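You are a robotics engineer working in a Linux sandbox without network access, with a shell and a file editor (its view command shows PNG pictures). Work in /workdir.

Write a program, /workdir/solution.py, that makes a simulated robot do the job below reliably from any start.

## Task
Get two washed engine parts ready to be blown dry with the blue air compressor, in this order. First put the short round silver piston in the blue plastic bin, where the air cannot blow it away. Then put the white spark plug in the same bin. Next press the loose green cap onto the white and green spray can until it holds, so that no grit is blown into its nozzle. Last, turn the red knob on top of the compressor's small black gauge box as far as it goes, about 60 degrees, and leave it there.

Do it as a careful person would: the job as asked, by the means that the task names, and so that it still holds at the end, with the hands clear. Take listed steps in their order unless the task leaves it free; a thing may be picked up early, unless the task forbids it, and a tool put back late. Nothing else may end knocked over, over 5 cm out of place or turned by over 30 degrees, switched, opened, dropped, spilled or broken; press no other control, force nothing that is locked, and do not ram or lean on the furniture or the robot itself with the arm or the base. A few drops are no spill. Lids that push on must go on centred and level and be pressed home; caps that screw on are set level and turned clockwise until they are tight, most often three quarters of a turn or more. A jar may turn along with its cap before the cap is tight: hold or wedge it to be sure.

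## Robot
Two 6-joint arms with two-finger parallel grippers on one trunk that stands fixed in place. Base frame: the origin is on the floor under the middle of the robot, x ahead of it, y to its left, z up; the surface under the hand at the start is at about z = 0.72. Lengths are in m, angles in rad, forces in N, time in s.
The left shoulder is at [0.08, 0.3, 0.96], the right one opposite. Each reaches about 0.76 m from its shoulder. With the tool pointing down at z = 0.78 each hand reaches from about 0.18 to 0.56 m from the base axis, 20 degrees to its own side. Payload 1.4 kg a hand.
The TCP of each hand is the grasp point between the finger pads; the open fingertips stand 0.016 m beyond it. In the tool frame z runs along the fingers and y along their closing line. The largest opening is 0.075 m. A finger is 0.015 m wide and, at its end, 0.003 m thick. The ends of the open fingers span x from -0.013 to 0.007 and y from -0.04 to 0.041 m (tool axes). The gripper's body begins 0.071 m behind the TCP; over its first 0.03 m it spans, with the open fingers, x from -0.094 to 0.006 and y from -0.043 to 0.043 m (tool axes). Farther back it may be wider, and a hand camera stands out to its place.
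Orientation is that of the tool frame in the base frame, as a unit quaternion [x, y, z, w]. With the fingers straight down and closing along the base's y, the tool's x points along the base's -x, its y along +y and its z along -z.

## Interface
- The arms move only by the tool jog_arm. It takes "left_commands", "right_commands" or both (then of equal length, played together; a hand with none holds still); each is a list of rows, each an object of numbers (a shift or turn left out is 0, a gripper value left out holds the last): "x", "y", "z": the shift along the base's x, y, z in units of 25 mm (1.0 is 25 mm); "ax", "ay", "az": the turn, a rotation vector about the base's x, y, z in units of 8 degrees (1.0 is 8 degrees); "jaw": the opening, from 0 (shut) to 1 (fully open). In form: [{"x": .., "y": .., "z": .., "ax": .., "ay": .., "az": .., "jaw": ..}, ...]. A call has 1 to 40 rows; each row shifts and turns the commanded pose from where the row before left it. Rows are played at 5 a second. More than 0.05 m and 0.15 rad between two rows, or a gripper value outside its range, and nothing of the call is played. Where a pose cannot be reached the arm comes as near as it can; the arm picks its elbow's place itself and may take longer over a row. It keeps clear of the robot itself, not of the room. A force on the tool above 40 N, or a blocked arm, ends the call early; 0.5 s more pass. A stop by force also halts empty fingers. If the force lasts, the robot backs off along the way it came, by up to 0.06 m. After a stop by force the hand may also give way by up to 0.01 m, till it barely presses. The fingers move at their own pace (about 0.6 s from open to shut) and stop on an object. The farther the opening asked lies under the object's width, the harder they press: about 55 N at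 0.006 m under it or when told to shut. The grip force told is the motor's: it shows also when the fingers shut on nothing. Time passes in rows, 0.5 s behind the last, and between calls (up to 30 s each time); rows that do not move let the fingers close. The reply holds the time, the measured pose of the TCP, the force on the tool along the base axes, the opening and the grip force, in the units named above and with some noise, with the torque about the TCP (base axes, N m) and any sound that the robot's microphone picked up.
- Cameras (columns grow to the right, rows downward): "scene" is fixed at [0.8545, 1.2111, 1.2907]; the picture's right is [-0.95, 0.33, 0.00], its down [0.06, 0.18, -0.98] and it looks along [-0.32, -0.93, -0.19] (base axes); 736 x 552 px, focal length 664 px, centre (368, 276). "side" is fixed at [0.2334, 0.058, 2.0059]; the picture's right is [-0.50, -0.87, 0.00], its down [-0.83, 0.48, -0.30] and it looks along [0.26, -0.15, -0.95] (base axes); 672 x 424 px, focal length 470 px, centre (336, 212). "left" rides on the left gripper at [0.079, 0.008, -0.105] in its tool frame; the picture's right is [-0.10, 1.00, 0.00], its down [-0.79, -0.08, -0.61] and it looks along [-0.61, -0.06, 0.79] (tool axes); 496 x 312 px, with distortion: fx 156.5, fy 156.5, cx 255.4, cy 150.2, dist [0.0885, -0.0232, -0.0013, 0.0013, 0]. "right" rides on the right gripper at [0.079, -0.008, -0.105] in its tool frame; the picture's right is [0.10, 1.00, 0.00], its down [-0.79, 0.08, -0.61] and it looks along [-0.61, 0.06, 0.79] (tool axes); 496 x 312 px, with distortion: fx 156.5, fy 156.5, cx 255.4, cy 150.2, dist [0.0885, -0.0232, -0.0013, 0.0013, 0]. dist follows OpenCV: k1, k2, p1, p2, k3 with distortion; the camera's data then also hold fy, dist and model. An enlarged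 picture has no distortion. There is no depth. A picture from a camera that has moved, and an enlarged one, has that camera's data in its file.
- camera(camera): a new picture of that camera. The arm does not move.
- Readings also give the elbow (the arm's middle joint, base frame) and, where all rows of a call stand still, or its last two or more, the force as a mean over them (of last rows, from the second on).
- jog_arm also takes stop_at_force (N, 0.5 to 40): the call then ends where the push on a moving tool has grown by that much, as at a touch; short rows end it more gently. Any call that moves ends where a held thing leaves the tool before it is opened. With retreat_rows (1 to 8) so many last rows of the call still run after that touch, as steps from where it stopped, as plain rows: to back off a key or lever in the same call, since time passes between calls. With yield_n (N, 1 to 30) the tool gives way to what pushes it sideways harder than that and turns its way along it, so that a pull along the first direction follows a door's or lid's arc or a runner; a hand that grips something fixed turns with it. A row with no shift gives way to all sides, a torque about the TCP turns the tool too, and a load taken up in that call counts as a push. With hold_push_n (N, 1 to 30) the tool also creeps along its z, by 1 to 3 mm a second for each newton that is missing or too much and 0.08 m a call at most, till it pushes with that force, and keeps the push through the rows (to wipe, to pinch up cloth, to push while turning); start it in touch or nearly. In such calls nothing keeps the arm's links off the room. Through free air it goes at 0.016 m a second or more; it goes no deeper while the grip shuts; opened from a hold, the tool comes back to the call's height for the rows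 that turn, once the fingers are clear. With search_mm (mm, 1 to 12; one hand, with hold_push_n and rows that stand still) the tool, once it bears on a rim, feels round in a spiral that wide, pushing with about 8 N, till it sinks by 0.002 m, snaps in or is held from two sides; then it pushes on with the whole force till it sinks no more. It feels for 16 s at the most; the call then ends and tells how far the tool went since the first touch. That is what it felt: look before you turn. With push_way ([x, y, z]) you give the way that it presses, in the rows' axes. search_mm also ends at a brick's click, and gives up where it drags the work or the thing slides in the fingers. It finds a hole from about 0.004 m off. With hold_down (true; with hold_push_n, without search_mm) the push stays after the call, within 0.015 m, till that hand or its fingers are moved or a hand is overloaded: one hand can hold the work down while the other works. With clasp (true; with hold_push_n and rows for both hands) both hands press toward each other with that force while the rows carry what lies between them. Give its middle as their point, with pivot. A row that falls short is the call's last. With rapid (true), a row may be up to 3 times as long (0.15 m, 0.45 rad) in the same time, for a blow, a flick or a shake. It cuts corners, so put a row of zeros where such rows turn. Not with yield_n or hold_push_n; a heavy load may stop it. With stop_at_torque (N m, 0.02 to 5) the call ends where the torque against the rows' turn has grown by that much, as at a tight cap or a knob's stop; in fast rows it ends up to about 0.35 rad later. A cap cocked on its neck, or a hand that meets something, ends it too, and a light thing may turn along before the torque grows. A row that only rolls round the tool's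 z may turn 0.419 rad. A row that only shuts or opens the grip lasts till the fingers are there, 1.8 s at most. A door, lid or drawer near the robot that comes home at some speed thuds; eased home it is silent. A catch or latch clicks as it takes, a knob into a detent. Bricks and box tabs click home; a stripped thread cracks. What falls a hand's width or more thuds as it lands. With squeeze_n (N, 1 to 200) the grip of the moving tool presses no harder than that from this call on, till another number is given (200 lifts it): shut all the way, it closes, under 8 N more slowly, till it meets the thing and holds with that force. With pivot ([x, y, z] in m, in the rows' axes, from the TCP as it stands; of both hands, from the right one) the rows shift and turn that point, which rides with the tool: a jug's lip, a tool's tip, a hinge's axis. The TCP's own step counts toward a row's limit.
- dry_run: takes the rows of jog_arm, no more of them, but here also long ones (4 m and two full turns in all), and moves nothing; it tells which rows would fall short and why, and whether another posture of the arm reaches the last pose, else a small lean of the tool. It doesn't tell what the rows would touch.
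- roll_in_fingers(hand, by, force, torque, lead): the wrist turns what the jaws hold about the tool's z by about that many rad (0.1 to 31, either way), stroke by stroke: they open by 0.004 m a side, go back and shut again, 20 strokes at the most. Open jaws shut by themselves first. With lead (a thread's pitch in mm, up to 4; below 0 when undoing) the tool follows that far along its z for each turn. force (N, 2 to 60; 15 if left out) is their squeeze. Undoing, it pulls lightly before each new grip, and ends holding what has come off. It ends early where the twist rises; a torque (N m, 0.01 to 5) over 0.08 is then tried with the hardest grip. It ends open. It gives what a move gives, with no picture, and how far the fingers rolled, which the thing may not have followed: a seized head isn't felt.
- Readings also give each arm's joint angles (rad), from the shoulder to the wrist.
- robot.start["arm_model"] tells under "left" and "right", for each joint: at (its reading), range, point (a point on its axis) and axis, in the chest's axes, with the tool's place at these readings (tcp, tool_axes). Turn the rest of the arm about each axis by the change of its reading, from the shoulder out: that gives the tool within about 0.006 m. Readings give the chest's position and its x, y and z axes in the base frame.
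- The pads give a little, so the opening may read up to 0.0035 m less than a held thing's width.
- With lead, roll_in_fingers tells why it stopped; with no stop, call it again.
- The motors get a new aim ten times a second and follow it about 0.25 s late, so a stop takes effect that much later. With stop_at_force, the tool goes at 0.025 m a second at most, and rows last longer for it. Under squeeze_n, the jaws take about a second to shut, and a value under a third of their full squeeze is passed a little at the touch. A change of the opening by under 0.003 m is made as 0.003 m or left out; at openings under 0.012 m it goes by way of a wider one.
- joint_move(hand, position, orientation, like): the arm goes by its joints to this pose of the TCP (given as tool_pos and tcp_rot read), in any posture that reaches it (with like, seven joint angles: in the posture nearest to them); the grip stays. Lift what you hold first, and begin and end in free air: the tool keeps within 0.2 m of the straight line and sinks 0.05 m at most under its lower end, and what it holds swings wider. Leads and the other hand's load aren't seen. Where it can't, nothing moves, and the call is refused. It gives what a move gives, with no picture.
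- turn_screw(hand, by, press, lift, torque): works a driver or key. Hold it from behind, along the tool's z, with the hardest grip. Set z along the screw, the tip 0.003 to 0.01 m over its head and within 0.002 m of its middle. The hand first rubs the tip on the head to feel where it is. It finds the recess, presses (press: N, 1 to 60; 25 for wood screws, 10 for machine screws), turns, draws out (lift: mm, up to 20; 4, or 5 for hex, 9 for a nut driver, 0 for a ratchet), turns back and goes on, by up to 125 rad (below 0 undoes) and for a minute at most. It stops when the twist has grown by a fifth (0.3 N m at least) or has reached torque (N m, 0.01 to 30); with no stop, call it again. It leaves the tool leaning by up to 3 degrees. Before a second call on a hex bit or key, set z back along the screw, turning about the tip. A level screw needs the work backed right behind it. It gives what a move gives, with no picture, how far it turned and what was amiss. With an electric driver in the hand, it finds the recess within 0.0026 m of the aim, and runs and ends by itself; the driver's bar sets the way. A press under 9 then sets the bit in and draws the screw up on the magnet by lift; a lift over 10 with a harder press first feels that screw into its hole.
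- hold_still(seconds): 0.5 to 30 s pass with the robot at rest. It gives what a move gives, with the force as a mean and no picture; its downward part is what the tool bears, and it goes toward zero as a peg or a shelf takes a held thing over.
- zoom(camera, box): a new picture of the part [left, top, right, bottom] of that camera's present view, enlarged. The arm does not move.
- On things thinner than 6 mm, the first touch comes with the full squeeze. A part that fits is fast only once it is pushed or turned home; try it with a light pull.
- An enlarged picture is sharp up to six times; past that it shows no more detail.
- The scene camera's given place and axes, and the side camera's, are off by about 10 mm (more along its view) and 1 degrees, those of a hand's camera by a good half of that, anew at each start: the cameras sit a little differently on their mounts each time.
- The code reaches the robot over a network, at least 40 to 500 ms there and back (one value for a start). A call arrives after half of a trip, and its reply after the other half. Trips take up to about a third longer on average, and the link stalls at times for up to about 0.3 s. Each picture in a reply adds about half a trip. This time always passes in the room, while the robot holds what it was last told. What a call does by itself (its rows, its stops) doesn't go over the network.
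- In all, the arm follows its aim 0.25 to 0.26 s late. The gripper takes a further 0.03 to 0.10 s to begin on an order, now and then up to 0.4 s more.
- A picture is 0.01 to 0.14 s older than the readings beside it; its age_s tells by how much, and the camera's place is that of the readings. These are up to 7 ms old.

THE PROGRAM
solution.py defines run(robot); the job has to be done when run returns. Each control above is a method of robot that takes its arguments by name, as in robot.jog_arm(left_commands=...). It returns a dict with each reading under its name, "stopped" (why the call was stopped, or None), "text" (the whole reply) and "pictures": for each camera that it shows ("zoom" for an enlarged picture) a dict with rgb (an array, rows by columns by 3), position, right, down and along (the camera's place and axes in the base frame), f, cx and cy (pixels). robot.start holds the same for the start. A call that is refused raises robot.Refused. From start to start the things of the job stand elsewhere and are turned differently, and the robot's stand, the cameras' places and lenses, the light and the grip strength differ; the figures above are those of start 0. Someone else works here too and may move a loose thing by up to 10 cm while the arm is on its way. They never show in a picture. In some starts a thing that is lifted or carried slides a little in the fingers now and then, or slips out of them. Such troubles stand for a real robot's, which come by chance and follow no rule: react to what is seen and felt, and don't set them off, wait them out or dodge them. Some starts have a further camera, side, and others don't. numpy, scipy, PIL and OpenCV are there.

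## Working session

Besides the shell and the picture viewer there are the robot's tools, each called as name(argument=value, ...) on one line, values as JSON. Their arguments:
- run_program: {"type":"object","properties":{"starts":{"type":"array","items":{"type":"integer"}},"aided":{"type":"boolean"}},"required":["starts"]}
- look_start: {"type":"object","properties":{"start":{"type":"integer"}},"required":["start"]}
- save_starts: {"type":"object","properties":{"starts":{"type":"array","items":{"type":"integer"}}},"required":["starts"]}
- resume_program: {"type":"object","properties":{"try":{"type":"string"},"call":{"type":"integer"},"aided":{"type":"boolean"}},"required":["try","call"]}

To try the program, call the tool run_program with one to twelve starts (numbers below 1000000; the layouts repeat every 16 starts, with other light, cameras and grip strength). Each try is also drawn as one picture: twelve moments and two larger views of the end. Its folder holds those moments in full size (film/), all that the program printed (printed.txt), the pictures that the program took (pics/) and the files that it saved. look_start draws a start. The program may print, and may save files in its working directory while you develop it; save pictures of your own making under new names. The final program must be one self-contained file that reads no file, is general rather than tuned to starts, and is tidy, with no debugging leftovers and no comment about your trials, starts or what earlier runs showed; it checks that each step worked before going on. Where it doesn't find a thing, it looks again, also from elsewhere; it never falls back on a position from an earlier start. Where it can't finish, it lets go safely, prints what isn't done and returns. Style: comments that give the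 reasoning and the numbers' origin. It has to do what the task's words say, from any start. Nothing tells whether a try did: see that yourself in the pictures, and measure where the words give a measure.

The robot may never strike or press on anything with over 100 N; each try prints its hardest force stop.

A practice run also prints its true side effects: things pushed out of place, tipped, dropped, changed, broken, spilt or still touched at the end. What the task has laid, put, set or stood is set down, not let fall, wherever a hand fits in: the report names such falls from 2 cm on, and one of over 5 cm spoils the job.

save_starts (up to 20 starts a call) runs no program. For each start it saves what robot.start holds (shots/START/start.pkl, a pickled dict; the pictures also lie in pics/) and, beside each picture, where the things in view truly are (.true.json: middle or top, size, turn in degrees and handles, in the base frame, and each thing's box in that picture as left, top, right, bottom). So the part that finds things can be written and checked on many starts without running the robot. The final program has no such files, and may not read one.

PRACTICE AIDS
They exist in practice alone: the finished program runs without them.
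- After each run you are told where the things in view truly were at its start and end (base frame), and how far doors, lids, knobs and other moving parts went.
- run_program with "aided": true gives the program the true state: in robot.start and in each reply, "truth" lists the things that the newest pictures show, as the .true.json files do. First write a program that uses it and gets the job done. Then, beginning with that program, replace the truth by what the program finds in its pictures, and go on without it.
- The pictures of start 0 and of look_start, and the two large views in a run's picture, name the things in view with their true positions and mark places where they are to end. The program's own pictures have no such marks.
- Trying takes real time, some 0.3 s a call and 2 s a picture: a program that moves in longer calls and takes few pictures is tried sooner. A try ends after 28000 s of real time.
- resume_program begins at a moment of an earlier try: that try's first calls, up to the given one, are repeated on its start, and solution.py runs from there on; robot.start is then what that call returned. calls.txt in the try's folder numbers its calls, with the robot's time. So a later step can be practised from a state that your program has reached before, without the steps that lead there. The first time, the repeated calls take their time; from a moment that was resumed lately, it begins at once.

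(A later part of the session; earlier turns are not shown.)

```bash
cd /workdir && cat src/g_job.py
```

```text
# ---------------------------------------------------------------- the job

# Poses (x, y, z, heading, lean, bank) from which the left hand surveys the bench. They lie well
# over anything on it and put each wrist joint through much of its range, as calibration needs.
SURVEY = [(.38, .42, .97, 0, 5, 0), (.47, .45, .98, -40, 15, 5), (.54, .34, .98, -70, 10, 25), (.50, .30, .96, 35, 15, -20),
          (.42, .26, 1.02, -10, 10, 0), (.57, .22, 1.0, -30, 35, 0), (.52, .16, 1.0, 35, 30, 0), (.45, .11, .98, -75, 10, 10),
          (.32, .12, 1.0, -15, 5, 0), (.34, .24, 1.1, -35, 45, 0), (.40, .14, 1.16, -70, 65, 0), (.52, .2, 1.14, -70, 55, 30)]
WORK_AREA = (0.2, -0.22), (0.8, 0.62)            # the part of the bench that the left arm can reach
LOOSE = 'bin', 'can', 'cap', 'piston', 'plug'    # big before small: what is found hides what lies behind it
KNOB_HEIGHT = BENCH + 0.406
ASIDE = np.array([0.7, 0.1, 1.7, 1.1, 0, 0])     # the left arm's joints when it is out of the way
PLACE = {'piston': 'bin', 'plug': 'bin', 'cap': 'can'}
SQUEEZE = {'piston': 30, 'plug': 30, 'cap': 15}  # N; the thin cap gives under more


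def others(things, *names):
    return {name: pose for name, pose in things.items() if name not in names}


def middle(name, pose):
    return pose[0] + pose[1] @ np.add(*SHAPES[name][1:]) / 2


def ridge_turn(before, after):
    """How far the knob's ridge has turned clockwise; it looks the same after half a turn."""
    return (before - after + 1) % np.pi - 1


def go(arm, things, q, within=0.01):
    space = Space(arm, things, arm.opening, arm.load)
    arm.follow(space.route(arm.q, q, arm.upright), space, within)


def station(arm):
    """A picture for calibration, with the part enlarged that lies ahead of the fingers."""
    arm.play([], rest=1)
    whole = arm.look()
    return whole, arm.look(np.tile(whole.size, 2) * (0.25, 0, 0.75, 0.5))


def calibrated(arm, things, stations, point):
    """Calibrates an arm, with more pictures of a point on the bench till it is sure; gives the views."""
    for _ in range(4):
        if len(stations) >= 9:
            spots = level(arm.cal, *calibrate(arm.cal, stations))
            if spots >= 40 and arm.cal.doubt[12:].max() < 0.004:
                return [arm.cal.place(view) for pair in stations for view in pair]
        for _ in range(max(3, 9 - len(stations))):
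            go(arm, things, viewpoint(arm, things, None, point, -1, [whole.q for whole, _ in stations], 0.94))
            stations.append(station(arm))
    raise Failed('the %s hand could not be calibrated' % arm.side)


class Job:
    def __init__(self, robot):
        self.left, self.right = Arm(robot, 'left'), Arm(robot, 'right')
        self.left.other, self.right.other = self.right, self.left
        self.things = {}     # where everything stands, in the left arm's frame
        self.held = None     # what the left hand holds: its name, its pose in the hand, how it is to rest
        self.tried = []      # name, place and heading of each grasp that was begun
        self.askew = False   # whether the cap lies on the can so that it would not snap
        self.changes = 0     # counts the things found moved; a plan is good while it stays the same

    # ------------------------------------------------------------ knowing where things are

    def survey(self):
        arm, stations = self.left, []
        position, R = arm.pose
        arm.follow(arm.line((np.r_[position[:2], max(position[2], 0.96)], R)), within=0.01)
        for *position, heading, lean, bank in SURVEY:
            q = arm.cal.readings_for((np.array(position), attitude(*np.radians([heading, lean, bank]))))
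            arm.follow(np.linspace(arm.q, q, 8), within=0.01)
            stations.append(station(arm))
        views = calibrated(arm, {}, stations, np.array([0.45, 0.3, BENCH]))
        arm.margin = 0.0
        for name in LOOSE:
            shade(views, self.things)
            self.things[name] = best_of(name, views, *WORK_AREA)
        # What lies farther out than the job's things has not been looked at, so the hands keep out.
        self.things['beyond'] = X * (max(pose[0][0] for pose in self.things.values()) + 0.14), np.eye(3)
        # The survey sees the knob only from afar, so it takes closer looks to place the compressor.
        knob, earlier = search('knob', views, (0.3, -0.45), (0.8, 0.05), KNOB_HEIGHT), []
        while len(earlier) < 2 or not fits('knob', knob, views[-4:]):
            if len(earlier) == 5:
                raise Failed("the compressor's knob was not found")
            self.things['compressor'] = knob[0], np.eye(3)
            earlier.append(viewpoint(arm, self.things, 'compressor', knob[0], 0.02, earlier))
            go(arm, self.things, earlier[-1])
            views += arm.look_at(knob[0], 0.06)
            shade(views, {})
            knob = search('knob', views, knob[0][:2] - 0.08, knob[0][:2] + 0.08, KNOB_HEIGHT)
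        self.things['compressor'] = knob[0], np.eye(3)

    def in_bin(self, name):
        local = compose(inverse(self.things['bin']), self.things[name])[0]
        return name != 'bin' and (np.abs(local[:2]) < BIN_HALF).all()

    def sighted(self, name, views):
        """A thing's pose if these views show it about where it was, else None."""
        shade(views, others(self.things, name, 'beyond'))
        old = self.things[name]
        sight = unit(middle(name, old) - views[0].pose[0])
        side = unit(np.cross(sight, Z))
        # A flat view tells where a thing lies across the line of sight, but hardly how far off it is.
        shifts = [side, np.cross(side, sight)] if sight[2] > -0.9 else [X, Y]
        position, R = refined(name, old, views, shifts, [Z] if name == 'bin' or abs(old[1][2, 2]) < 0.97 else ())
        if abs(position[2] - old[0][2]) < 0.007 and fits(name, (position, R), views):
            return np.r_[position[:2], old[0][2]], R
        return None

    def update(self, name, views, thorough=False, area=None):
        """Sets a thing's pose by these views, searching round it if need be. Tells whether it showed."""
        old, pose = self.things[name], self.sighted(name, views)
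        if pose is None or thorough:
            reach = 0.1 + SHAPES[name][2][1] + 0.01  # someone may have moved it by 0.1 m
            area = area or (old[0][:2] - reach, old[0][:2] + reach)
            found = [best_of(name, views, *area)]
            if name == 'cap':
                found += [search(name, views, *area, BENCH + CAN_SEAT + ROUND[name][1]), cocked_cap(self.things['can'], views)]
            # The expected pose has the benefit of the doubt; a tipped cap, though, looks much like a level one.
            best = -np.inf if pose is None else sum(fit(name, pose, views, 0.5)) + (0.05 if name == 'cap' else 0.15)
            for rival in found:
                if fits(name, rival, views, True) and sum(fit(name, rival, views, 0.5)) > best:
                    pose, best = rival, sum(fit(name, rival, views, 0.5))
        if pose is None:
            return False
        turn = np.linalg.norm(old[1] - pose[1]) if name == 'bin' else np.linalg.norm(old[1][:, 2] - pose[1][:, 2])
        shift = np.linalg.norm(pose[0] - old[0]) + turn * SHAPES[name][2][2] * 0.7
        # The survey's many views place the bin better than a single look does.
        if name != 'bin' or shift > 0.006:
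            self.things[name] = pose
        self.changes += bool(shift > 0.014)
        return True

    def look(self, name, thorough=False):
        """Looks at a thing from where the hand is, and checks that what else is in full view is still there."""
        views = self.left.look_at(middle(name, self.things[name]), 0.015 + 0.5 * np.ptp(SHAPES[name][1:], axis=0).max())
        for other in LOOSE:
            if other != name and other in self.things and not self.in_bin(other):
                shade(views, others(self.things, other, 'beyond'))
                if shown(other, self.things[other], views[0]) > 0.7 and self.sighted(other, views) is None:
                    self.update(other, views)
        return self.update(name, views, thorough)

    def find(self, name):
        """Gets a good look at a thing from above: from several sides if need be, then all over the bench."""
        arm, earlier = self.left, []
        for attempt in range(7):
            if attempt == 4:
                views = []
                for *position, heading, lean, bank in SURVEY:
                    go(arm, self.things, arm.cal.readings_for((np.array(position), attitude(*np.radians([heading, lean, bank])))))
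                    views += station(arm)
                self.update(name, views, True, WORK_AREA)
            earlier.append(viewpoint(arm, self.things, name, middle(name, self.things[name]), 0.035, earlier[-2:]))
            go(arm, self.things, earlier[-1])
            changes = self.changes
            if self.look(name, True):
                if self.changes == changes:
                    return
                earlier = []
        raise Failed('the %s was not found' % name)

    # ------------------------------------------------------------ carrying

    def target(self, name):
        if name == 'cap':
            return onto_can(self.things)
        return into_bin(self.things, name, self.held.rest if self.held else at_rest(name, self.things[name], BENCH)[1])

    def transfer(self, name, avoid=()):
        return Transfer(self.left, self.things, name, self.target(name), self.held and self.held.pose, avoid)

    def best_way(self, name, avoid=()):
        transfer = self.transfer(name, avoid)
        if name == 'piston':
            return leaving_room(transfer, Transfer(self.left, others(self.things, name), 'plug', into_bin(self.things, 'plug', LYING)))
        return transfer.choices((0.02, 0.02, 1.0), 60 if name == 'plug' else 20)[0][0]

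    def take(self, name):
        """Grasps a thing and lifts it off. Gives the way to set it down, or None if it has to begin anew."""
        arm, place = self.left, self.things[name][0]
        # A grasp that has come to nothing at this place is tried from another side.
        avoid = [heading for what, where, heading in self.tried if what == name and np.linalg.norm(where - place) < 0.01]
        x, changes, transfer = self.best_way(name, avoid), self.changes, self.transfer(name)
        self.tried.append((name, place, x[6]))
        arm.play([], rest=1, jaw=openings(name)[0], squeeze_n=200)
        go(arm, self.things, arm.cal.readings_for(raised(transfer.plan(x).grasp, transfer.lift)), 0.002)
        # The last look shows whether it was moved meanwhile. If that has misled twice, the look from above stands.
        if len(avoid) != 2 and (not self.look(name) or self.changes != changes):
            return None
        plan = self.transfer(name).plan(x)
        arm.settle(arm.cal.readings_for(raised(plan.grasp, transfer.lift)), 0.002)
        if name == 'plug':  # the fingertips come down on the bench, and must not lean on it as they close
            arm.touch_down(plan.grasp, 0.008)
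            arm.ease()
        else:
            arm.follow(arm.line(plan.grasp), within=0.0015, pace=0.01)
        arm.play([], rest=2, jaw=0, squeeze_n=SQUEEZE[name])
        # The pads give by up to 3.5 mm; the plug is 10 to 18.5 mm thick.
        least, most = (0.006, 0.021) if name == 'plug' else 2 * ROUND[name][0] + np.array([-0.007, 0.003])
        if not least < arm.width < most:
            self.let_go(name, transfer.lift)
            return None
        position, R = compose(inverse(arm.pose), compose(plan.grasp, plan.held))
        rest = at_rest(name, self.things.pop(name), BENCH)[1]
        self.held = SimpleNamespace(name=name, pose=(position * (1, 0, 1), R), rest=rest)  # the fingers have centred it
        arm.load, arm.least_width = placed(self.held.pose, transfer.body), least
        arm.upright = R[:, 2] if abs(rest[2, 2]) > 0.7 else None  # should it slip, it will land standing
        self.askew, arm.sounds = False, []
        arm.follow(arm.line(raised(arm.pose, 0.015)), within=0.01, pace=0.01)
        return x

    def put(self, name, x):
        """Carries the held thing to its place and sets it down, unless that place has to be sought anew."""
        arm, changes = self.left, self.changes
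        self.find(PLACE[name])
        x = self.best_way(name) if x is None or self.changes != changes else self.transfer(name).adapted(x)
        if name == 'cap':
            # A look from right over the can has the same errors as the hand there, so they cancel.
            transfer, changes = self.transfer(name), self.changes
            go(arm, self.things, arm.cal.readings_for(raised(transfer.plan(x).release, transfer.target.hover)), 0.003)
            self.look('can')
            if self.changes != changes:
                return
        transfer = self.transfer(name)
        self.set_down(transfer.plan(x), transfer.target)

    def set_down(self, plan, target):
        arm, name = self.left, self.held.name
        go(arm, self.things, arm.cal.readings_for(raised(plan.release, target.hover)), 0.003)
        arm.touch_down(raised(plan.release, 0.001), 0.019 if target.onto else 0.007)
        if target.onto:
            # Unless it is seated first, the cap may tip on the dome. From 16 N on it would slide in the grip.
            self.bear_down(self.held.pose[0], 12)
        arm.ease()  # the load's own weight now takes it down the last few millimetres
        self.things[name] = at_rest(name, plan.thing, target.level)
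        self.let_go(name, 0.025 if name == 'plug' else 0.05)

    def let_go(self, name, rise):
        arm = self.left
        self.held = arm.load = arm.upright = None
        arm.play([], rest=2, jaw=openings(name)[1], squeeze_n=200)
        arm.follow(arm.line(raised(arm.pose, rise)), within=0.004, pace=0.008)

    def carry(self, name, arrived):
        """Takes a thing to its place, again if it is lost on the way, till it is seen to have arrived."""
        for _ in range(12):
            try:
                x = None
                if not self.held:
                    self.find(name)
                    if arrived():
                        return
                    x = self.take(name)
                if self.held:
                    self.put(name, x)
            except Slipped:
                self.things[name] = at_rest(name, compose(self.left.pose, self.held.pose), BENCH)
                self.let_go(name, 0.03)
            except Blocked as trouble:
                print('With the %s, %s; it is tried again.' % (name, trouble))
        raise Failed('the %s did not get to its place' % name)

    # ------------------------------------------------------------ the cap

    def snapped(self):
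        """The cap sinks by only 1 mm as it takes, so the proof is its snap, heard since it was picked up."""
        return any('snap' in sound for sound in self.left.sounds)

    def on_can(self):
        (position, R), can = self.things['cap'], self.things['can'][0]
        centred = np.linalg.norm((position - can)[:2]) < 0.008 and not self.askew
        return position[2] > BENCH + CAN_SEAT and (self.snapped() or centred and R[2, 2] > 0.98)

    def cap_can(self):
        self.left.sounds = []
        for _ in range(5):
            self.carry('cap', self.on_can)
            if self.snapped():
                return
            self.askew = self.press() and not self.snapped()
        raise Failed('the cap did not snap on')

    def bear_down(self, point, most):
        """Presses straight down with a point of the hand, by degrees up to a force or till the cap snaps."""
        arm = self.left
        arm.run([arm.cal.readings_for(raised(arm.pose, -0.005))], rest=2)
        # Just aiming deeper would push sideways, too, and tip the can: the wrist is much softer
        # across the tool than along it. So each joint is wound up by its share of a plumb force.
        start, newton, places = arm.aim, -jacobian(arm.side, arm.q, point)[2] / STIFFNESS, []
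        for force in range(4, most + 1, 4):
            stopped = arm.play(np.linspace(arm.aim, start + force * newton, 4)[1:], rest=2)
            places.append(compose(arm.pose, (point, np.eye(3)))[0])
            # Once in touch, the arm bends by 0.3 mm a newton; more means that something slides or tips.
            if stopped or self.snapped() or np.linalg.norm(places[-1] - places[0]) > 0.005 + 0.0003 * force:
                break
        if not stopped:
            arm.play(np.linspace(arm.aim, start, 7)[1:], rest=1)

    def press(self):
        """Presses on the middle of the cap with the fingertips.

        Tells whether it came to pressing: it does not if the cap is no longer where it was."""
        arm, tip = self.left, np.array([0.008, 0, 0.016])  # with the hand leaning, this corner touches
        arm.play([], rest=1, jaw=0.012)
        space = Space(arm, others(self.things, 'can', 'cap'), arm.opening)

        def touching(x, height=0.0):
            R = attitude(x[..., 0], x[..., 1])
            return self.things['cap'][0] + (ROUND['cap'][1] + height) * Z - R @ tip, R

        def quick(x):
            q = np.array([arm.cal.readings_for(touching(x, h)) for h in (0, 0.02)])
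            return joint_cost(q).sum(0) + ((x[:, 1] - 0.2) / 0.2) ** 2 + (q[0, :, 4] / 0.1) ** 2 + q[0, :, 5] ** 2

        x = cheapest(lambda x: quick(x) + cramp_cost(space.gaps(arm.cal.readings_for(touching(x))).min(-1)),
                     (-np.pi, 0.2), (np.pi, 1.0), quick, rounds=8)[0][0]
        changes = self.changes
        go(arm, self.things, arm.cal.readings_for(touching(x, 0.02)), 0.002)
        if not self.look('cap') or self.changes != changes:
            return False
        arm.follow(arm.line(touching(x, 0.004)), within=0.002, pace=0.006)
        self.bear_down(tip, 36)  # a push fit takes up to about 25 N, the joints' friction the rest
        arm.follow(arm.line(touching(x, 0.03)), within=0.005, pace=0.01)
        return True

    # ------------------------------------------------------------ the knob

    def turn_knob(self):
        """The right hand takes the knob by its round foot and swings about it, stroke by stroke."""
        arm, things = self.right, dict(self.things)
        go(self.left, things, ASIDE)
        # The hand may start within 1 cm of the tank, so it first backs straight off.
        position, R = arm.pose
        back = np.clip(arm.line((position - 0.05 * X, R)), np.minimum(Q_LOW, arm.q), np.maximum(Q_HIGH, arm.q))
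        arm.follow(back, within=0.01, pace=0.01)
        calibrated(arm, things, [], (things['bin'][0] + things['can'][0]) / 2 + (0, 0.05, 0.03))
        arm.play([], rest=1, jaw=0.05)
        first, turned = self.see_knob(things), 0.0
        arm.margin = 0.0
        squeeze = 15  # a light grip slips at the knob's stop and so cannot force it
        for _ in range(8):
            swung, before = self.stroke(things, squeeze), turned
            turned = ridge_turn(first, self.see_knob(things))
            # If it has not kept up with the hand, it is at its stop near 60 degrees, or else stiff.
            if turned - before < swung - np.radians(10):
                if turned > np.radians(52):
                    return
                squeeze = min(squeeze + 10, 55)
        raise Failed('the knob went only %.0f degrees' % np.degrees(turned))

    def see_knob(self, things):
        """Looks at the knob till two views agree on the angle of its ridge; sets its place and gives that angle."""
        arm, earlier, found = self.right, [], []
        for _ in range(6):
            place = things['compressor'][0]
            earlier.append(viewpoint(arm, things, 'knob', place + 0.03 * Z, 0, earlier[-3:]))
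            go(arm, things, earlier[-1])
            views = arm.look_at(place, 0.05)
            shade(views, {})
            # So high over the bench, this arm's heights may be 15 mm off, which changes how big the knob looks.
            knob = max((search('knob', views, place[:2] - 0.06, place[:2] + 0.06, place[2] + h) for h in (-0.018, 0, 0.018)),
                       key=lambda pose: sum(fit('knob', pose, views)))
            if fits('knob', knob, views, True):
                angle = np.arctan2(knob[1][1, 0], knob[1][0, 0])
                for other, seen in found:
                    apart = ridge_turn(other, angle)
                    if abs(apart) < np.radians(6):  # one view's angle scatters by 2 degrees
                        knob = refined('knob', knob, views + seen, np.eye(3), reach=0.012)
                        things['knob'], things['compressor'] = knob, (knob[0], np.eye(3))
                        return angle + apart / 2
                found.append((angle, views))
        raise Failed('the right hand did not find the knob')

    def stroke(self, things, squeeze):
        """One clockwise swing about the knob; gives how far the hand went while it held it."""
        arm = self.right

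        def gripping(heading, height=0.0):
            # The knob is too high to be taken from above. Leaning by 66 degrees, the fingertips'
            # lower corners go 9 mm past its axis and 3.5 mm over the gauge box.
            R = attitude(heading, 1.15)
            corner = things['knob'][0] + about(2, heading) @ (0.009, 0, height - 0.0085)
            return arm.cal.readings_for((corner - R @ (0.008, 0, 0.016), R))

        headings = np.radians(np.arange(30, -60, -2.0))
        gaps = Space(arm, others(things, 'knob'), arm.opening).gaps(gripping(headings))[..., FINGERS:].min((1, 2))
        free = (gaps > 0.018) & (beyond_range(gripping(headings)) + beyond_range(gripping(headings, 0.03)) == 0)
        headings = headings[free][:22]
        if len(headings) < 8:
            raise Failed('there is no room to turn the knob')
        # Looks from both ends of the swing place the knob best for this posture of the arm.
        views = []
        for heading in headings[[-1, 0]]:
            go(arm, things, gripping(heading, 0.03), 0.003)
            views += arm.look_at(things['knob'][0], 0.04)
        shade(views, {})
        knob = refined('knob', things['knob'], views, np.eye(3), [Z], 0.01)
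        if fits('knob', knob, views):
            things['knob'] = knob
        arm.follow(np.linspace(arm.q, gripping(headings[0]), 4), within=0.002, pace=0.01)
        arm.play([], rest=2, jaw=0, squeeze_n=squeeze)
        start = arm.pose[1]
        if 0.02 < arm.width < 0.032:  # the foot is 28 mm across
            path = gripping(headings[::2])
            arm.run((arm.q + path - path[0])[1:], rest=1)
        swung = -rotvec(arm.pose[1] @ start.T)[2]
        arm.play([], rest=2, jaw=0.05, squeeze_n=200)
        arm.follow(arm.line(raised(arm.pose, 0.03)), within=0.005, pace=0.01)
        return swung

    # ------------------------------------------------------------ giving up

    def put_back(self):
        """Sets down what the left hand holds, on a free part of the bench near it."""
        target = Target((self.left.pose[0], np.eye(3)), (0.2, 0.2), BENCH, self.held.rest, 0.3, 0.1)
        transfer = Transfer(self.left, self.things, self.held.name, target, self.held.pose)
        self.set_down(transfer.plan(transfer.choices()[0][0]), target)


def run(robot):
    job = Job(robot)
    steps = [('put the piston in the bin', lambda: job.carry('piston', lambda: job.in_bin('piston'))),
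             ('put the spark plug in the bin', lambda: job.carry('plug', lambda: job.in_bin('plug'))),
             ('press the cap onto the can', job.cap_can),
             ('turn the knob', job.turn_knob)]
    try:
        job.survey()
        while steps:
            steps[0][1]()
            steps.pop(0)
        print('The job is done.')
    except (Failed, robot.Refused) as trouble:
        print('Stopped, because %s. Not done: %s.' % (trouble, '; '.join(what for what, _ in steps)))
        if job.held:
            try:
                job.put_back()
            except (Failed, robot.Refused) as trouble:
                print('It could not be set down in good order: %s.' % trouble)
```

```bash
cd /workdir && cat src/a_geometry.py src/c_planning.py
```

```text
"""Puts the piston and the spark plug in the bin, caps the spray can and turns the compressor's knob.

The left hand does the first three steps, the right hand the last. Each arm first calibrates its
joints from its own camera's pictures. The things are then found by fitting their outlines and
colours to those pictures, and all moves are planned clear of them. A thing is looked at again
just before it is grasped and after it is let go, and a step that has not worked is done again.
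"""
from types import SimpleNamespace

import cv2
import numpy as np
from scipy import ndimage
from scipy.linalg import block_diag
from scipy.optimize import least_squares
from scipy.spatial.transform import Rotation

X, Y, Z = np.eye(3)
BENCH = 0.72  # height of the bench top, from the task


# ---------------------------------------------------------------- geometry
# A pose is a pair (position, rotation matrix); most functions take stacks of them.

def unit(v):
    return v / np.maximum(np.linalg.norm(v, axis=-1, keepdims=True), 1e-12)


def rot(vector):
    return Rotation.from_rotvec(vector).as_matrix()


def rotvec(matrix):
    return Rotation.from_matrix(matrix).as_rotvec()


def about(axis, angle):
    """Rotation(s) about the coordinate axis 0, 1 or 2."""
    angle = np.asarray(angle, float)
    i, j = (axis + 1) % 3, (axis + 2) % 3
    R = np.zeros(angle.shape + (3, 3))
    R[..., axis, axis] = 1
    R[..., i, i] = R[..., j, j] = np.cos(angle)
    R[..., j, i] = np.sin(angle)
    R[..., i, j] = -R[..., j, i]
    return R


def apply(R, v):
    return (R @ np.asarray(v)[..., None])[..., 0]


def compose(a, b):
    return a[0] + apply(a[1], b[0]), a[1] @ b[1]


def inverse(a):
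    R = np.swapaxes(a[1], -1, -2)
    return -apply(R, a[0]), R


def raised(pose, height):
    return pose[0] + height * Z, pose[1]


def batched(function, size, *stacks):
    """A function's results for long stacks, worked out a part at a time to spare memory."""
    return np.concatenate([function(*(stack[k:k + size] for stack in stacks)) for k in range(0, len(stacks[0]), size)])


def attitude(heading, lean, bank=0.0):
    """The tool pointing down, swung forward by lean, banked, then turned to a heading."""
    return about(2, heading) @ about(0, bank) @ about(1, np.pi - np.asarray(lean))


def length(*parts):
    return np.sqrt(sum(p * p for p in parts))


def outside(*excess):
    """Signed distance from a shape, given by how far a point exceeds each of its extents."""
    return length(*[np.maximum(e, 0) for e in excess]) + np.minimum(np.maximum.reduce(excess), 0)


def from_box(P, centre, half, rounding=0.0):
    return outside(*[np.abs(P[..., i] - centre[i]) - (half[i] - rounding) for i in range(3)]) - rounding


def from_cylinder(P, radius, low, high, axis=2, rounding=0.0):
    return outside(length(P[..., axis - 1], P[..., axis - 2]) - (radius - rounding),
                   np.abs(P[..., axis] - (low + high) / 2) - ((high - low) / 2 - rounding)) - rounding


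# ---------------------------------------------------------------- the arm
# Link sizes as in robot.start["arm_model"]. Joints: base yaw, shoulder, elbow, wrist pitch,
# wrist swing, roll; the three pitch angles add up to the tool's angle from straight up.

BASE = {'left': np.array([0.06, 0.3, 0.96]), 'right': np.array([0.06, -0.3, 0.96])}
SHOULDER, UPPER_ARM, FOREARM, FOREARM_BEND, WRIST_LINK = 0.02, 0.264, 0.2522, 0.2404, 0.074
WRIST = np.array([-0.044, 0, -0.1663])  # where the last two axes meet, in the tool frame
# The joint ranges less 0.15 rad for the joints' offsets. The elbow stays 0.3 rad short of
# straight, where it would no longer follow a pose smoothly.
Q_LOW = np.array([-1.4, -1.41, FOREARM_BEND + 0.3, -1.41, -1.41, -1.95])
Q_HIGH = np.array([1.4, 1.95, 2.95, 1.41, 1.41, 1.95])


def chain(side, q):
    """Elbow, wrist pitch joint and tool pose at the joint angles q."""
    yaw, upper = q[..., 0], q[..., 1]
    fore, pitch = upper + q[..., 2] - FOREARM_BEND, upper + q[..., 2] + q[..., 3]
    out = np.stack([np.cos(yaw), np.sin(yaw), 0 * yaw], -1)

    def link(size, angle):
        return size * (np.sin(angle)[..., None] * out + np.cos(angle)[..., None] * Z)

    elbow = BASE[side] + SHOULDER * out + link(UPPER_ARM, upper)
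    wrist = elbow + link(FOREARM, fore)
    R = about(2, yaw) @ about(1, pitch) @ about(0, q[..., 4]) @ about(2, q[..., 5])
    return elbow, wrist, (wrist + link(WRIST_LINK, pitch) - R @ WRIST, R)


def forward(side, q):
    return chain(side, q)[2]


def jacobian(side, q, point=(0, 0, 0)):
    """How a point of the tool shifts (three rows) and the tool turns (three more) with each joint."""
    position, R = forward(side, np.r_[[q], q + 1e-5 * np.eye(6)])
    position = position + R @ point
    return np.c_[position[1:] - position[0], rotvec(R[1:] @ R[0].T)].T / 1e-5


def joints_for(side, pose):
    """Joint angles for a tool pose. Out of reach, the elbow's angle runs on below straight."""
    w = pose[0] + pose[1] @ WRIST - BASE[side]
    yaw = np.arctan2(w[..., 1], w[..., 0])
    M = about(2, -yaw) @ pose[1]
    pitch = np.arctan2(M[..., 0, 2], M[..., 2, 2]) % (2 * np.pi)
    out = np.hypot(w[..., 0], w[..., 1]) - SHOULDER - WRIST_LINK * np.sin(pitch)
    up = w[..., 2] - WRIST_LINK * np.cos(pitch)
    cosine = (out ** 2 + up ** 2 - UPPER_ARM ** 2 - FOREARM ** 2) / (2 * UPPER_ARM * FOREARM)
    bend = np.arccos(np.clip(cosine, -1, 1))
    upper = np.arctan2(out, up) - np.arctan2(FOREARM * np.sin(bend), UPPER_ARM + FOREARM * np.cos(bend))
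    elbow = bend + FOREARM_BEND
    return np.stack([yaw, upper, elbow - 3 * np.maximum(cosine - 1, 0), pitch - upper - elbow,
                     -np.arcsin(np.clip(M[..., 1, 2], -1, 1)), np.arctan2(M[..., 1, 0], M[..., 1, 1])], -1)


def beyond_range(q, margin=0.0):
    return (np.maximum(Q_LOW + margin - q, 0) + np.maximum(q - Q_HIGH + margin, 0)).sum(-1)


def beads(corners, radius, spacing=0.009):
    """Spheres (x, y, z, radius) strung along a line through the corners."""
    corners = np.array(corners, float)
    runs = [np.linspace(a, b, int(np.ceil(np.linalg.norm(b - a) / spacing)), endpoint=False)
            for a, b in zip(corners, corners[1:])]
    points = np.concatenate(runs + [corners[-1:]])
    return np.c_[points, np.full(len(points), radius)]


def hand_parts(side, opening):
    """Both fingers, the body and the camera as spheres in the tool frame, measured in pictures."""
    parts = []
    for s in (-1, 1):
        def at(x, thickness, z):
            return x, s * (opening / 2 + thickness), z
        # A finger is a right triangle that thickens from 3 mm at its tip to 28 mm at its base.
        parts.append(np.r_[
            beads([at(.006, .026, -.068), at(.006, .026, -.056), at(.006, .009, -.02), at(.006, .0015, .014),
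                   at(-.006, .0015, .014), at(-.05, .012, -.036), at(-.096, .026, -.057),
                   at(-.096, .026, -.068), at(.006, .026, -.068)], .002),
            beads([at(.006, .002, -.056), at(.006, .002, .005)], .002),
            beads([at(-.096, .002, -.057), at(-.05, .002, -.036), at(-.014, .002, .005)], .002)])
    parts.append(np.r_[beads([(-.002, -.034, -.079), (-.002, .034, -.079), (-.086, .034, -.079),
                              (-.086, -.034, -.079), (-.002, -.034, -.079)], .009, .014),    # rail plate
                       beads([(-.044, 0, -.09), (-.044, 0, -.19)], .03, .02),                # motors
                       beads([(-.08, 0, -.1)], .018)])
    y = 0.008 if side == 'left' else -0.008
    parts.append(np.r_[beads([(-.01, y, -.125), (.07, y, -.125)], .006), beads([(.088, y, -.123)], .018)])
    return parts


FINGERS = 2 * len(hand_parts('left', 0)[0])  # so many of the hand's spheres are the fingers'


def arm_spheres(side, q, carried):
    """Centres and radii of spheres round the arm's links and those carried in the tool frame."""
    elbow, wrist, (p, R) = chain(side, q)
    centres = [wrist + (elbow - wrist) * t for t in np.linspace(0, 1, 7)]
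    centres += [BASE[side] + (elbow - BASE[side]) * t for t in (0.5, 0.75)]
    # The wrist's swing motor stands out at right angles to the tool and does not roll with it.
    swing_axis = R @ about(2, -q[..., 5]) @ X
    centres += [p + R @ WRIST - swing_axis * d for d in (0.04, 0.065)]
    centres = np.stack(centres, -2)
    hand = p[..., None, :] + carried[:, :3] @ np.swapaxes(R, -1, -2)
    return np.concatenate([hand, centres], -2), np.r_[carried[:, 3], np.full(centres.shape[-2], 0.042)]


# ---------------------------------------------------------------- the things
# Sizes are measured in enlarged pictures. The frames of the piston, the plug and the cap lie in
# their middles, with z along their axes (toward the crown, the thread and the top); those of the
# can and the bin lie in the middle of their feet, with the bin's low end at its -y. The
# compressor's frame is in the middle of its knob, with y toward the tank's wheeled end.

ROUND = {'piston': (0.030, 0.0235), 'plug': (0.008, 0.035), 'cap': (0.0324, 0.023)}  # radius, half length
CAN_R, CAN_H, CAN_SEAT = 0.0328, 0.1615, 0.131
BIN_HALF, BIN_H, BIN_SILL, BIN_FLOOR = (0.0725, 0.1175), 0.125, 0.065, 0.004
UPRIGHT, LYING, UPSIDE_DOWN = about(1, np.array([0, 0.5, 1]) * np.pi)


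def below_middle(name, R):
    """How far a round thing, turned like this, reaches down from its middle."""
    radius, half = ROUND[name]
    steep = np.minimum(np.abs(R[..., 2, 2]), 1)
    return half * steep + radius * np.sqrt(1 - steep ** 2)


def body_spheres(name):
    """A round thing as spheres in its own frame."""
    radius, half = ROUND[name]
    if name == 'plug':  # only its hexagon is as thick as the full radius
        return np.r_[beads([(0, 0, -0.03), (0, 0, 0.03)], 0.006), [(0, 0, 0.008, radius)]]
    return np.concatenate([beads(about(2, np.arange(20) * np.pi / 10) @ (radius - 0.004, 0, z), 0.004)
                           for z in (0.004 - half, 0, half - 0.004)])


def placed(pose, spheres):
    return np.c_[pose[0] + spheres[:, :3] @ pose[1].T, spheres[:, 3]]


def from_bin(P):
    x, y, z = np.abs(P[..., 0]), P[..., 1], P[..., 2]
    side = outside(np.abs(x - 0.0712) - 0.003, np.abs(y) - BIN_HALF[1], z - BIN_H)
    back = outside(x - BIN_HALF[0], np.abs(y - 0.1115) - 0.006, z - BIN_H)  # with its stacking lip
    sill = outside(x - BIN_HALF[0], np.abs(y + 0.1155) - 0.003, z - BIN_SILL)
    posts = outside(np.abs(x - 0.0655) - 0.007, np.abs(y + 0.1155) - 0.002, z - BIN_H)
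    return np.minimum.reduce([side, back, sill, posts])


def from_compressor(P):
    return np.minimum.reduce([
        from_box(P, (.004, .004, -.056), (.037, .037, .044), .006),               # gauge box
        from_cylinder(P - (0, .004, -.05), .024, -.053, 0, 0),                    # gauge
        from_box(P, (.008, -.18, 0), (.085, .11, .085), .015),                    # motor
        from_cylinder(P - (.008, 0, -.195), .119, -.42, .069, 1, .055),           # tank
        from_cylinder(P - (.008, -.017, -.336), .073, -.137, .137, 0, .008)])     # wheels


def from_can(P):
    return np.minimum.reduce([from_cylinder(P, CAN_R, 0, 0.128), from_cylinder(P, 0.028, 0.1, 0.147, 2, 0.016),
                              from_cylinder(P, 0.009, 0.1, CAN_H)])


# For each thing: the signed distance from it, and the corners of a box that holds it.
SHAPES = {
    **{name: (lambda P, r=r, h=h: from_cylinder(P, r, -h, h), (-r, -r, -h), (r, r, h)) for name, (r, h) in ROUND.items()},
    'can': (from_can, (-.033, -.033, 0), (.033, .033, .162)),
    'bin': (from_bin, (-.075, -.119, 0), (.075, .119, .125)),
    'knob': (lambda P: from_cylinder(P, 0.014, -0.013, 0.013), (-.014, -.014, -.013), (.014, .014, .013)),
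    'compressor': (from_compressor, (-.13, -.42, -.41), (.146, .07, .085)),
    # The plate that carries the arms, in the base frame.
    'stand': (lambda P: from_box(P, (0, 0, .87), (.175, .43, .025)), (-.175, -.43, .845), (.175, .43, .895)),
    'beyond': (lambda P: -P[..., 0], (0, -2, 0), (1, 2, 2)),
}


def from_thing(name, pose, P, within=np.inf):
    """Distances of points from a thing; those beyond `within` are only bounded from below."""
    distance, low, high = SHAPES[name]
    local = (P - pose[0]) @ pose[1]
    result = np.maximum(low - local, local - high).max(-1)
    near = result < within
    result[near] = distance(local[near])
    return result


# ---------------------------------------------------------------- planning

class Failed(Exception):
    """A step could not be done; the message says what went wrong."""


class Blocked(Failed):
    """The arm has no clear way, or has met something on it."""


def cheapest(cost, low, high, screen, cells=None, rounds=40):
    """The cheapest points of a box and their costs, found by varying the best ones so far.

    The quick cost `screen` weeds out hopeless starts. With cell sizes for the first coordinates,
    only each cell's best point is kept, which gives a choice of different solutions."""
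    rng = np.random.default_rng(0)
    low, high = np.array(low, float), np.array(high, float)
    cells = (high - low + 1e-9) / 300 if cells is None else cells
    x = rng.uniform(low, high, (30 * 50 * rounds, len(low)))
    x = x[np.argsort(batched(screen, 5000, x))[:40 * rounds]]
    c = batched(cost, 300, x)
    for i in range(rounds + 1):
        order = np.argsort(c)
        firsts = np.unique(np.floor(x[order, :len(cells)] / cells), axis=0, return_index=True)[1]
        keep = order[np.sort(firsts)][:150]
        x, c = x[keep], c[keep]
        if i < rounds:
            steps = rng.normal(size=(300, len(low))) * (rng.uniform(size=(300, len(low))) < 0.5)
            steps *= (high - low) * np.exp(rng.uniform(np.log(0.005), np.log(0.15), (300, 1)))
            more = np.clip(x[(len(x) * rng.uniform(size=300) ** 2).astype(int)] + steps, low, high)
            x, c = np.r_[x, more], np.r_[c, cost(more)]
    return x, c


class Space:
    """The room that one arm has with a given opening and load, among the things as they stand."""
    AMPLE = 0.035  # more clearance than this is of no interest

    def __init__(self, arm, things, opening, load=None, floor=BENCH):
        self.side, self.cal, self.margin, self.floor = arm.side, arm.cal, arm.margin, floor
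        self.things = dict(things, stand=(np.zeros(3), np.eye(3)))
        self.spheres = np.concatenate(hand_parts(arm.side, opening))
        if load is not None:
            self.spheres = np.r_[self.spheres, load]
        centres, radii = arm_spheres(arm.other.side, arm.other.q, np.array([(-.03, 0, -.07, .1), (.088, 0, -.123, .03)]))
        self.other = centres, radii

    def distances(self, points):
        """The points' distances from each obstacle, the bench last."""
        found = [from_thing(name, pose, points, self.AMPLE + 0.045 + self.margin) for name, pose in self.things.items()]
        apart = np.full(points.shape[:-1], 1.0)
        near = np.abs(points[..., 1] - self.other[0][:, 1].mean()) < 0.3
        apart[near] = (np.linalg.norm(points[near][:, None] - self.other[0], axis=-1) - self.other[1]).min(-1)
        return np.stack(found + [apart, points[..., 2] - self.floor], -2)

    def gaps(self, q):
        """For joint readings q: how far each sphere of the arm is from each obstacle."""
        centres, radii = arm_spheres(self.side, q + self.cal.joint_errors(q), self.spheres)
        return self.distances(self.cal.to_room(centres)) - radii - self.margin

    def clearance(self, q):
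        """The least distance from any obstacle but the bench."""
        return self.gaps(q)[..., :-1, :].min((-1, -2))

    def route(self, start, goal, upright=None):
        """A smooth path of joint readings that keeps as clear as it can.

        With upright, an axis in the tool frame, that axis stays near the vertical."""
        ends = self.gaps(np.array([start, goal])).min(-1)
        if (ends[1] < np.minimum(ends[0], 0) - 0.003).any() or self.overreach(goal, [start]).max() > 0.1:
            raise Blocked('the %s arm has no room where it is to go' % self.side)
        ends = np.minimum(ends.min(0), 0.006) - 0.002
        # First guesses: straight, then ever higher over the things, then also drawn in.
        for height, inward in ((0, 0), (0.22, 0), (0.3, 0), (0.3, 0.1), (0.42, 0.1), (0.15, 0.15)):
            path = self.relaxed(self.arch(start, goal, BENCH + height, inward), upright)
            fine = resampled(path, 4 * len(path))
            if (self.gaps(fine).min((0, 2)) > ends).all() and self.overreach(fine, path).max() < 0.06:
                return path
        raise Blocked('the %s arm has no clear way' % self.side)

    def arch(self, start, goal, height, inward):
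        count = int(np.clip(travel(np.linspace(start, goal, 5)).sum() / 0.02 + 8 + 12 * (height > BENCH), 8, 44))
        t = np.linspace(0, 1, count)[:, None]
        if height <= BENCH:
            return start + (goal - start) * t
        across = np.clip(2 * t - 0.5, 0, 1)
        position, R = self.cal.tool(start + (goal - start) * across)
        raised = np.minimum(4 * np.minimum(t, 1 - t), 1)
        position = position + raised * (Z * np.maximum(height - position[:, 2:], 0)
                                        - inward * unit((position - BASE[self.side]) * (1, 1, 0)))
        path = np.clip(self.cal.readings_for((position, R)), Q_LOW, Q_HIGH)
        path[0], path[-1] = start, goal
        return path

    @staticmethod
    def overreach(q, path):
        """How far q is beyond the joints' ranges, widened to hold the path's ends."""
        low, high = np.min([Q_LOW, path[0], path[-1]], 0), np.max([Q_HIGH, path[0], path[-1]], 0)
        return np.maximum(low - q, 0) + np.maximum(q - high, 0)

    def relaxed(self, path, upright):
        """Pulls a path taut while the obstacles push it off (damped Gauss-Newton)."""
        groups = np.arange(0, len(self.spheres) + 11, 24)

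        def strain(q):
            gaps = np.minimum.reduceat(self.gaps(q), groups, -1)
            gaps[..., -1, :] += 0.015  # the bench is even and well known
            gaps = gaps.reshape(q.shape[:-1] + (-1,))
            parts = [np.maximum(self.AMPLE - gaps, 0) / 0.03 + np.maximum(0.012 - gaps, 0) / 0.002,
                     self.overreach(q, path) / 0.01]
            if upright is not None:
                parts.append((self.cal.tool(q)[1] @ upright)[..., :2] / 0.4)
            return np.concatenate(parts, -1)

        steps = np.diff(np.eye(len(path)), axis=0)
        bends = np.diff(steps, axis=0)
        stiffness = np.kron(steps.T @ steps / 0.02 ** 2 + bends.T @ bends / 0.005 ** 2, np.diag(LEVER ** 2))

        def energy(q):
            return (strain(q[1:-1]) ** 2).sum() + q.ravel() @ stiffness @ q.ravel()

        now, damping = energy(path), 1e4
        for _ in range(40):
            e = strain(path[1:-1] + np.r_[[np.zeros(6)], 1e-3 * np.eye(6)][:, None])
            J = np.moveaxis(e[1:] - e[0], 0, -1) / 1e-3
            H = block_diag(*(np.swapaxes(J, 1, 2) @ J)) + stiffness[6:-6, 6:-6]
            slope = np.einsum('nij,ni->nj', J, e[0]).ravel() + (stiffness @ path.ravel())[6:-6]
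            for _ in range(6):
                trial = path.copy()
                trial[1:-1] -= np.linalg.solve(H + damping * np.diag(np.tile(LEVER ** 2, len(J))), slope).reshape(-1, 6)
                after = energy(trial)
                if after < now:
                    break
                damping *= 5
            gain = now - after
            if gain > 0:
                path, now, damping = trial, after, damping / 3
            if gain < 0.002 * now:
                break
        return path


LEVER = np.array([0.45, 0.45, 0.4, 0.25, 0.18, 0.12])  # about how far each joint moves the hand, m/rad


def travel(path):
    """How far the farthest-moving part of the hand goes in each step of a path."""
    position, R = forward('left', path)
    corners = position[:, None] + np.array([(0, 0, .016), (-.1, 0, -.07), (.09, 0, -.12)]) @ np.swapaxes(R, 1, 2)
    return np.linalg.norm(np.diff(corners, axis=0), axis=-1).max(-1)


def resampled(path, count, marks=None):
    """Points along a path, evenly spaced in `marks` (by default in the points' numbers)."""
    marks = np.arange(len(path)) if marks is None else marks
    return np.stack([np.interp(np.linspace(0, marks[-1], count), marks, joint) for joint in path.T], -1)
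```

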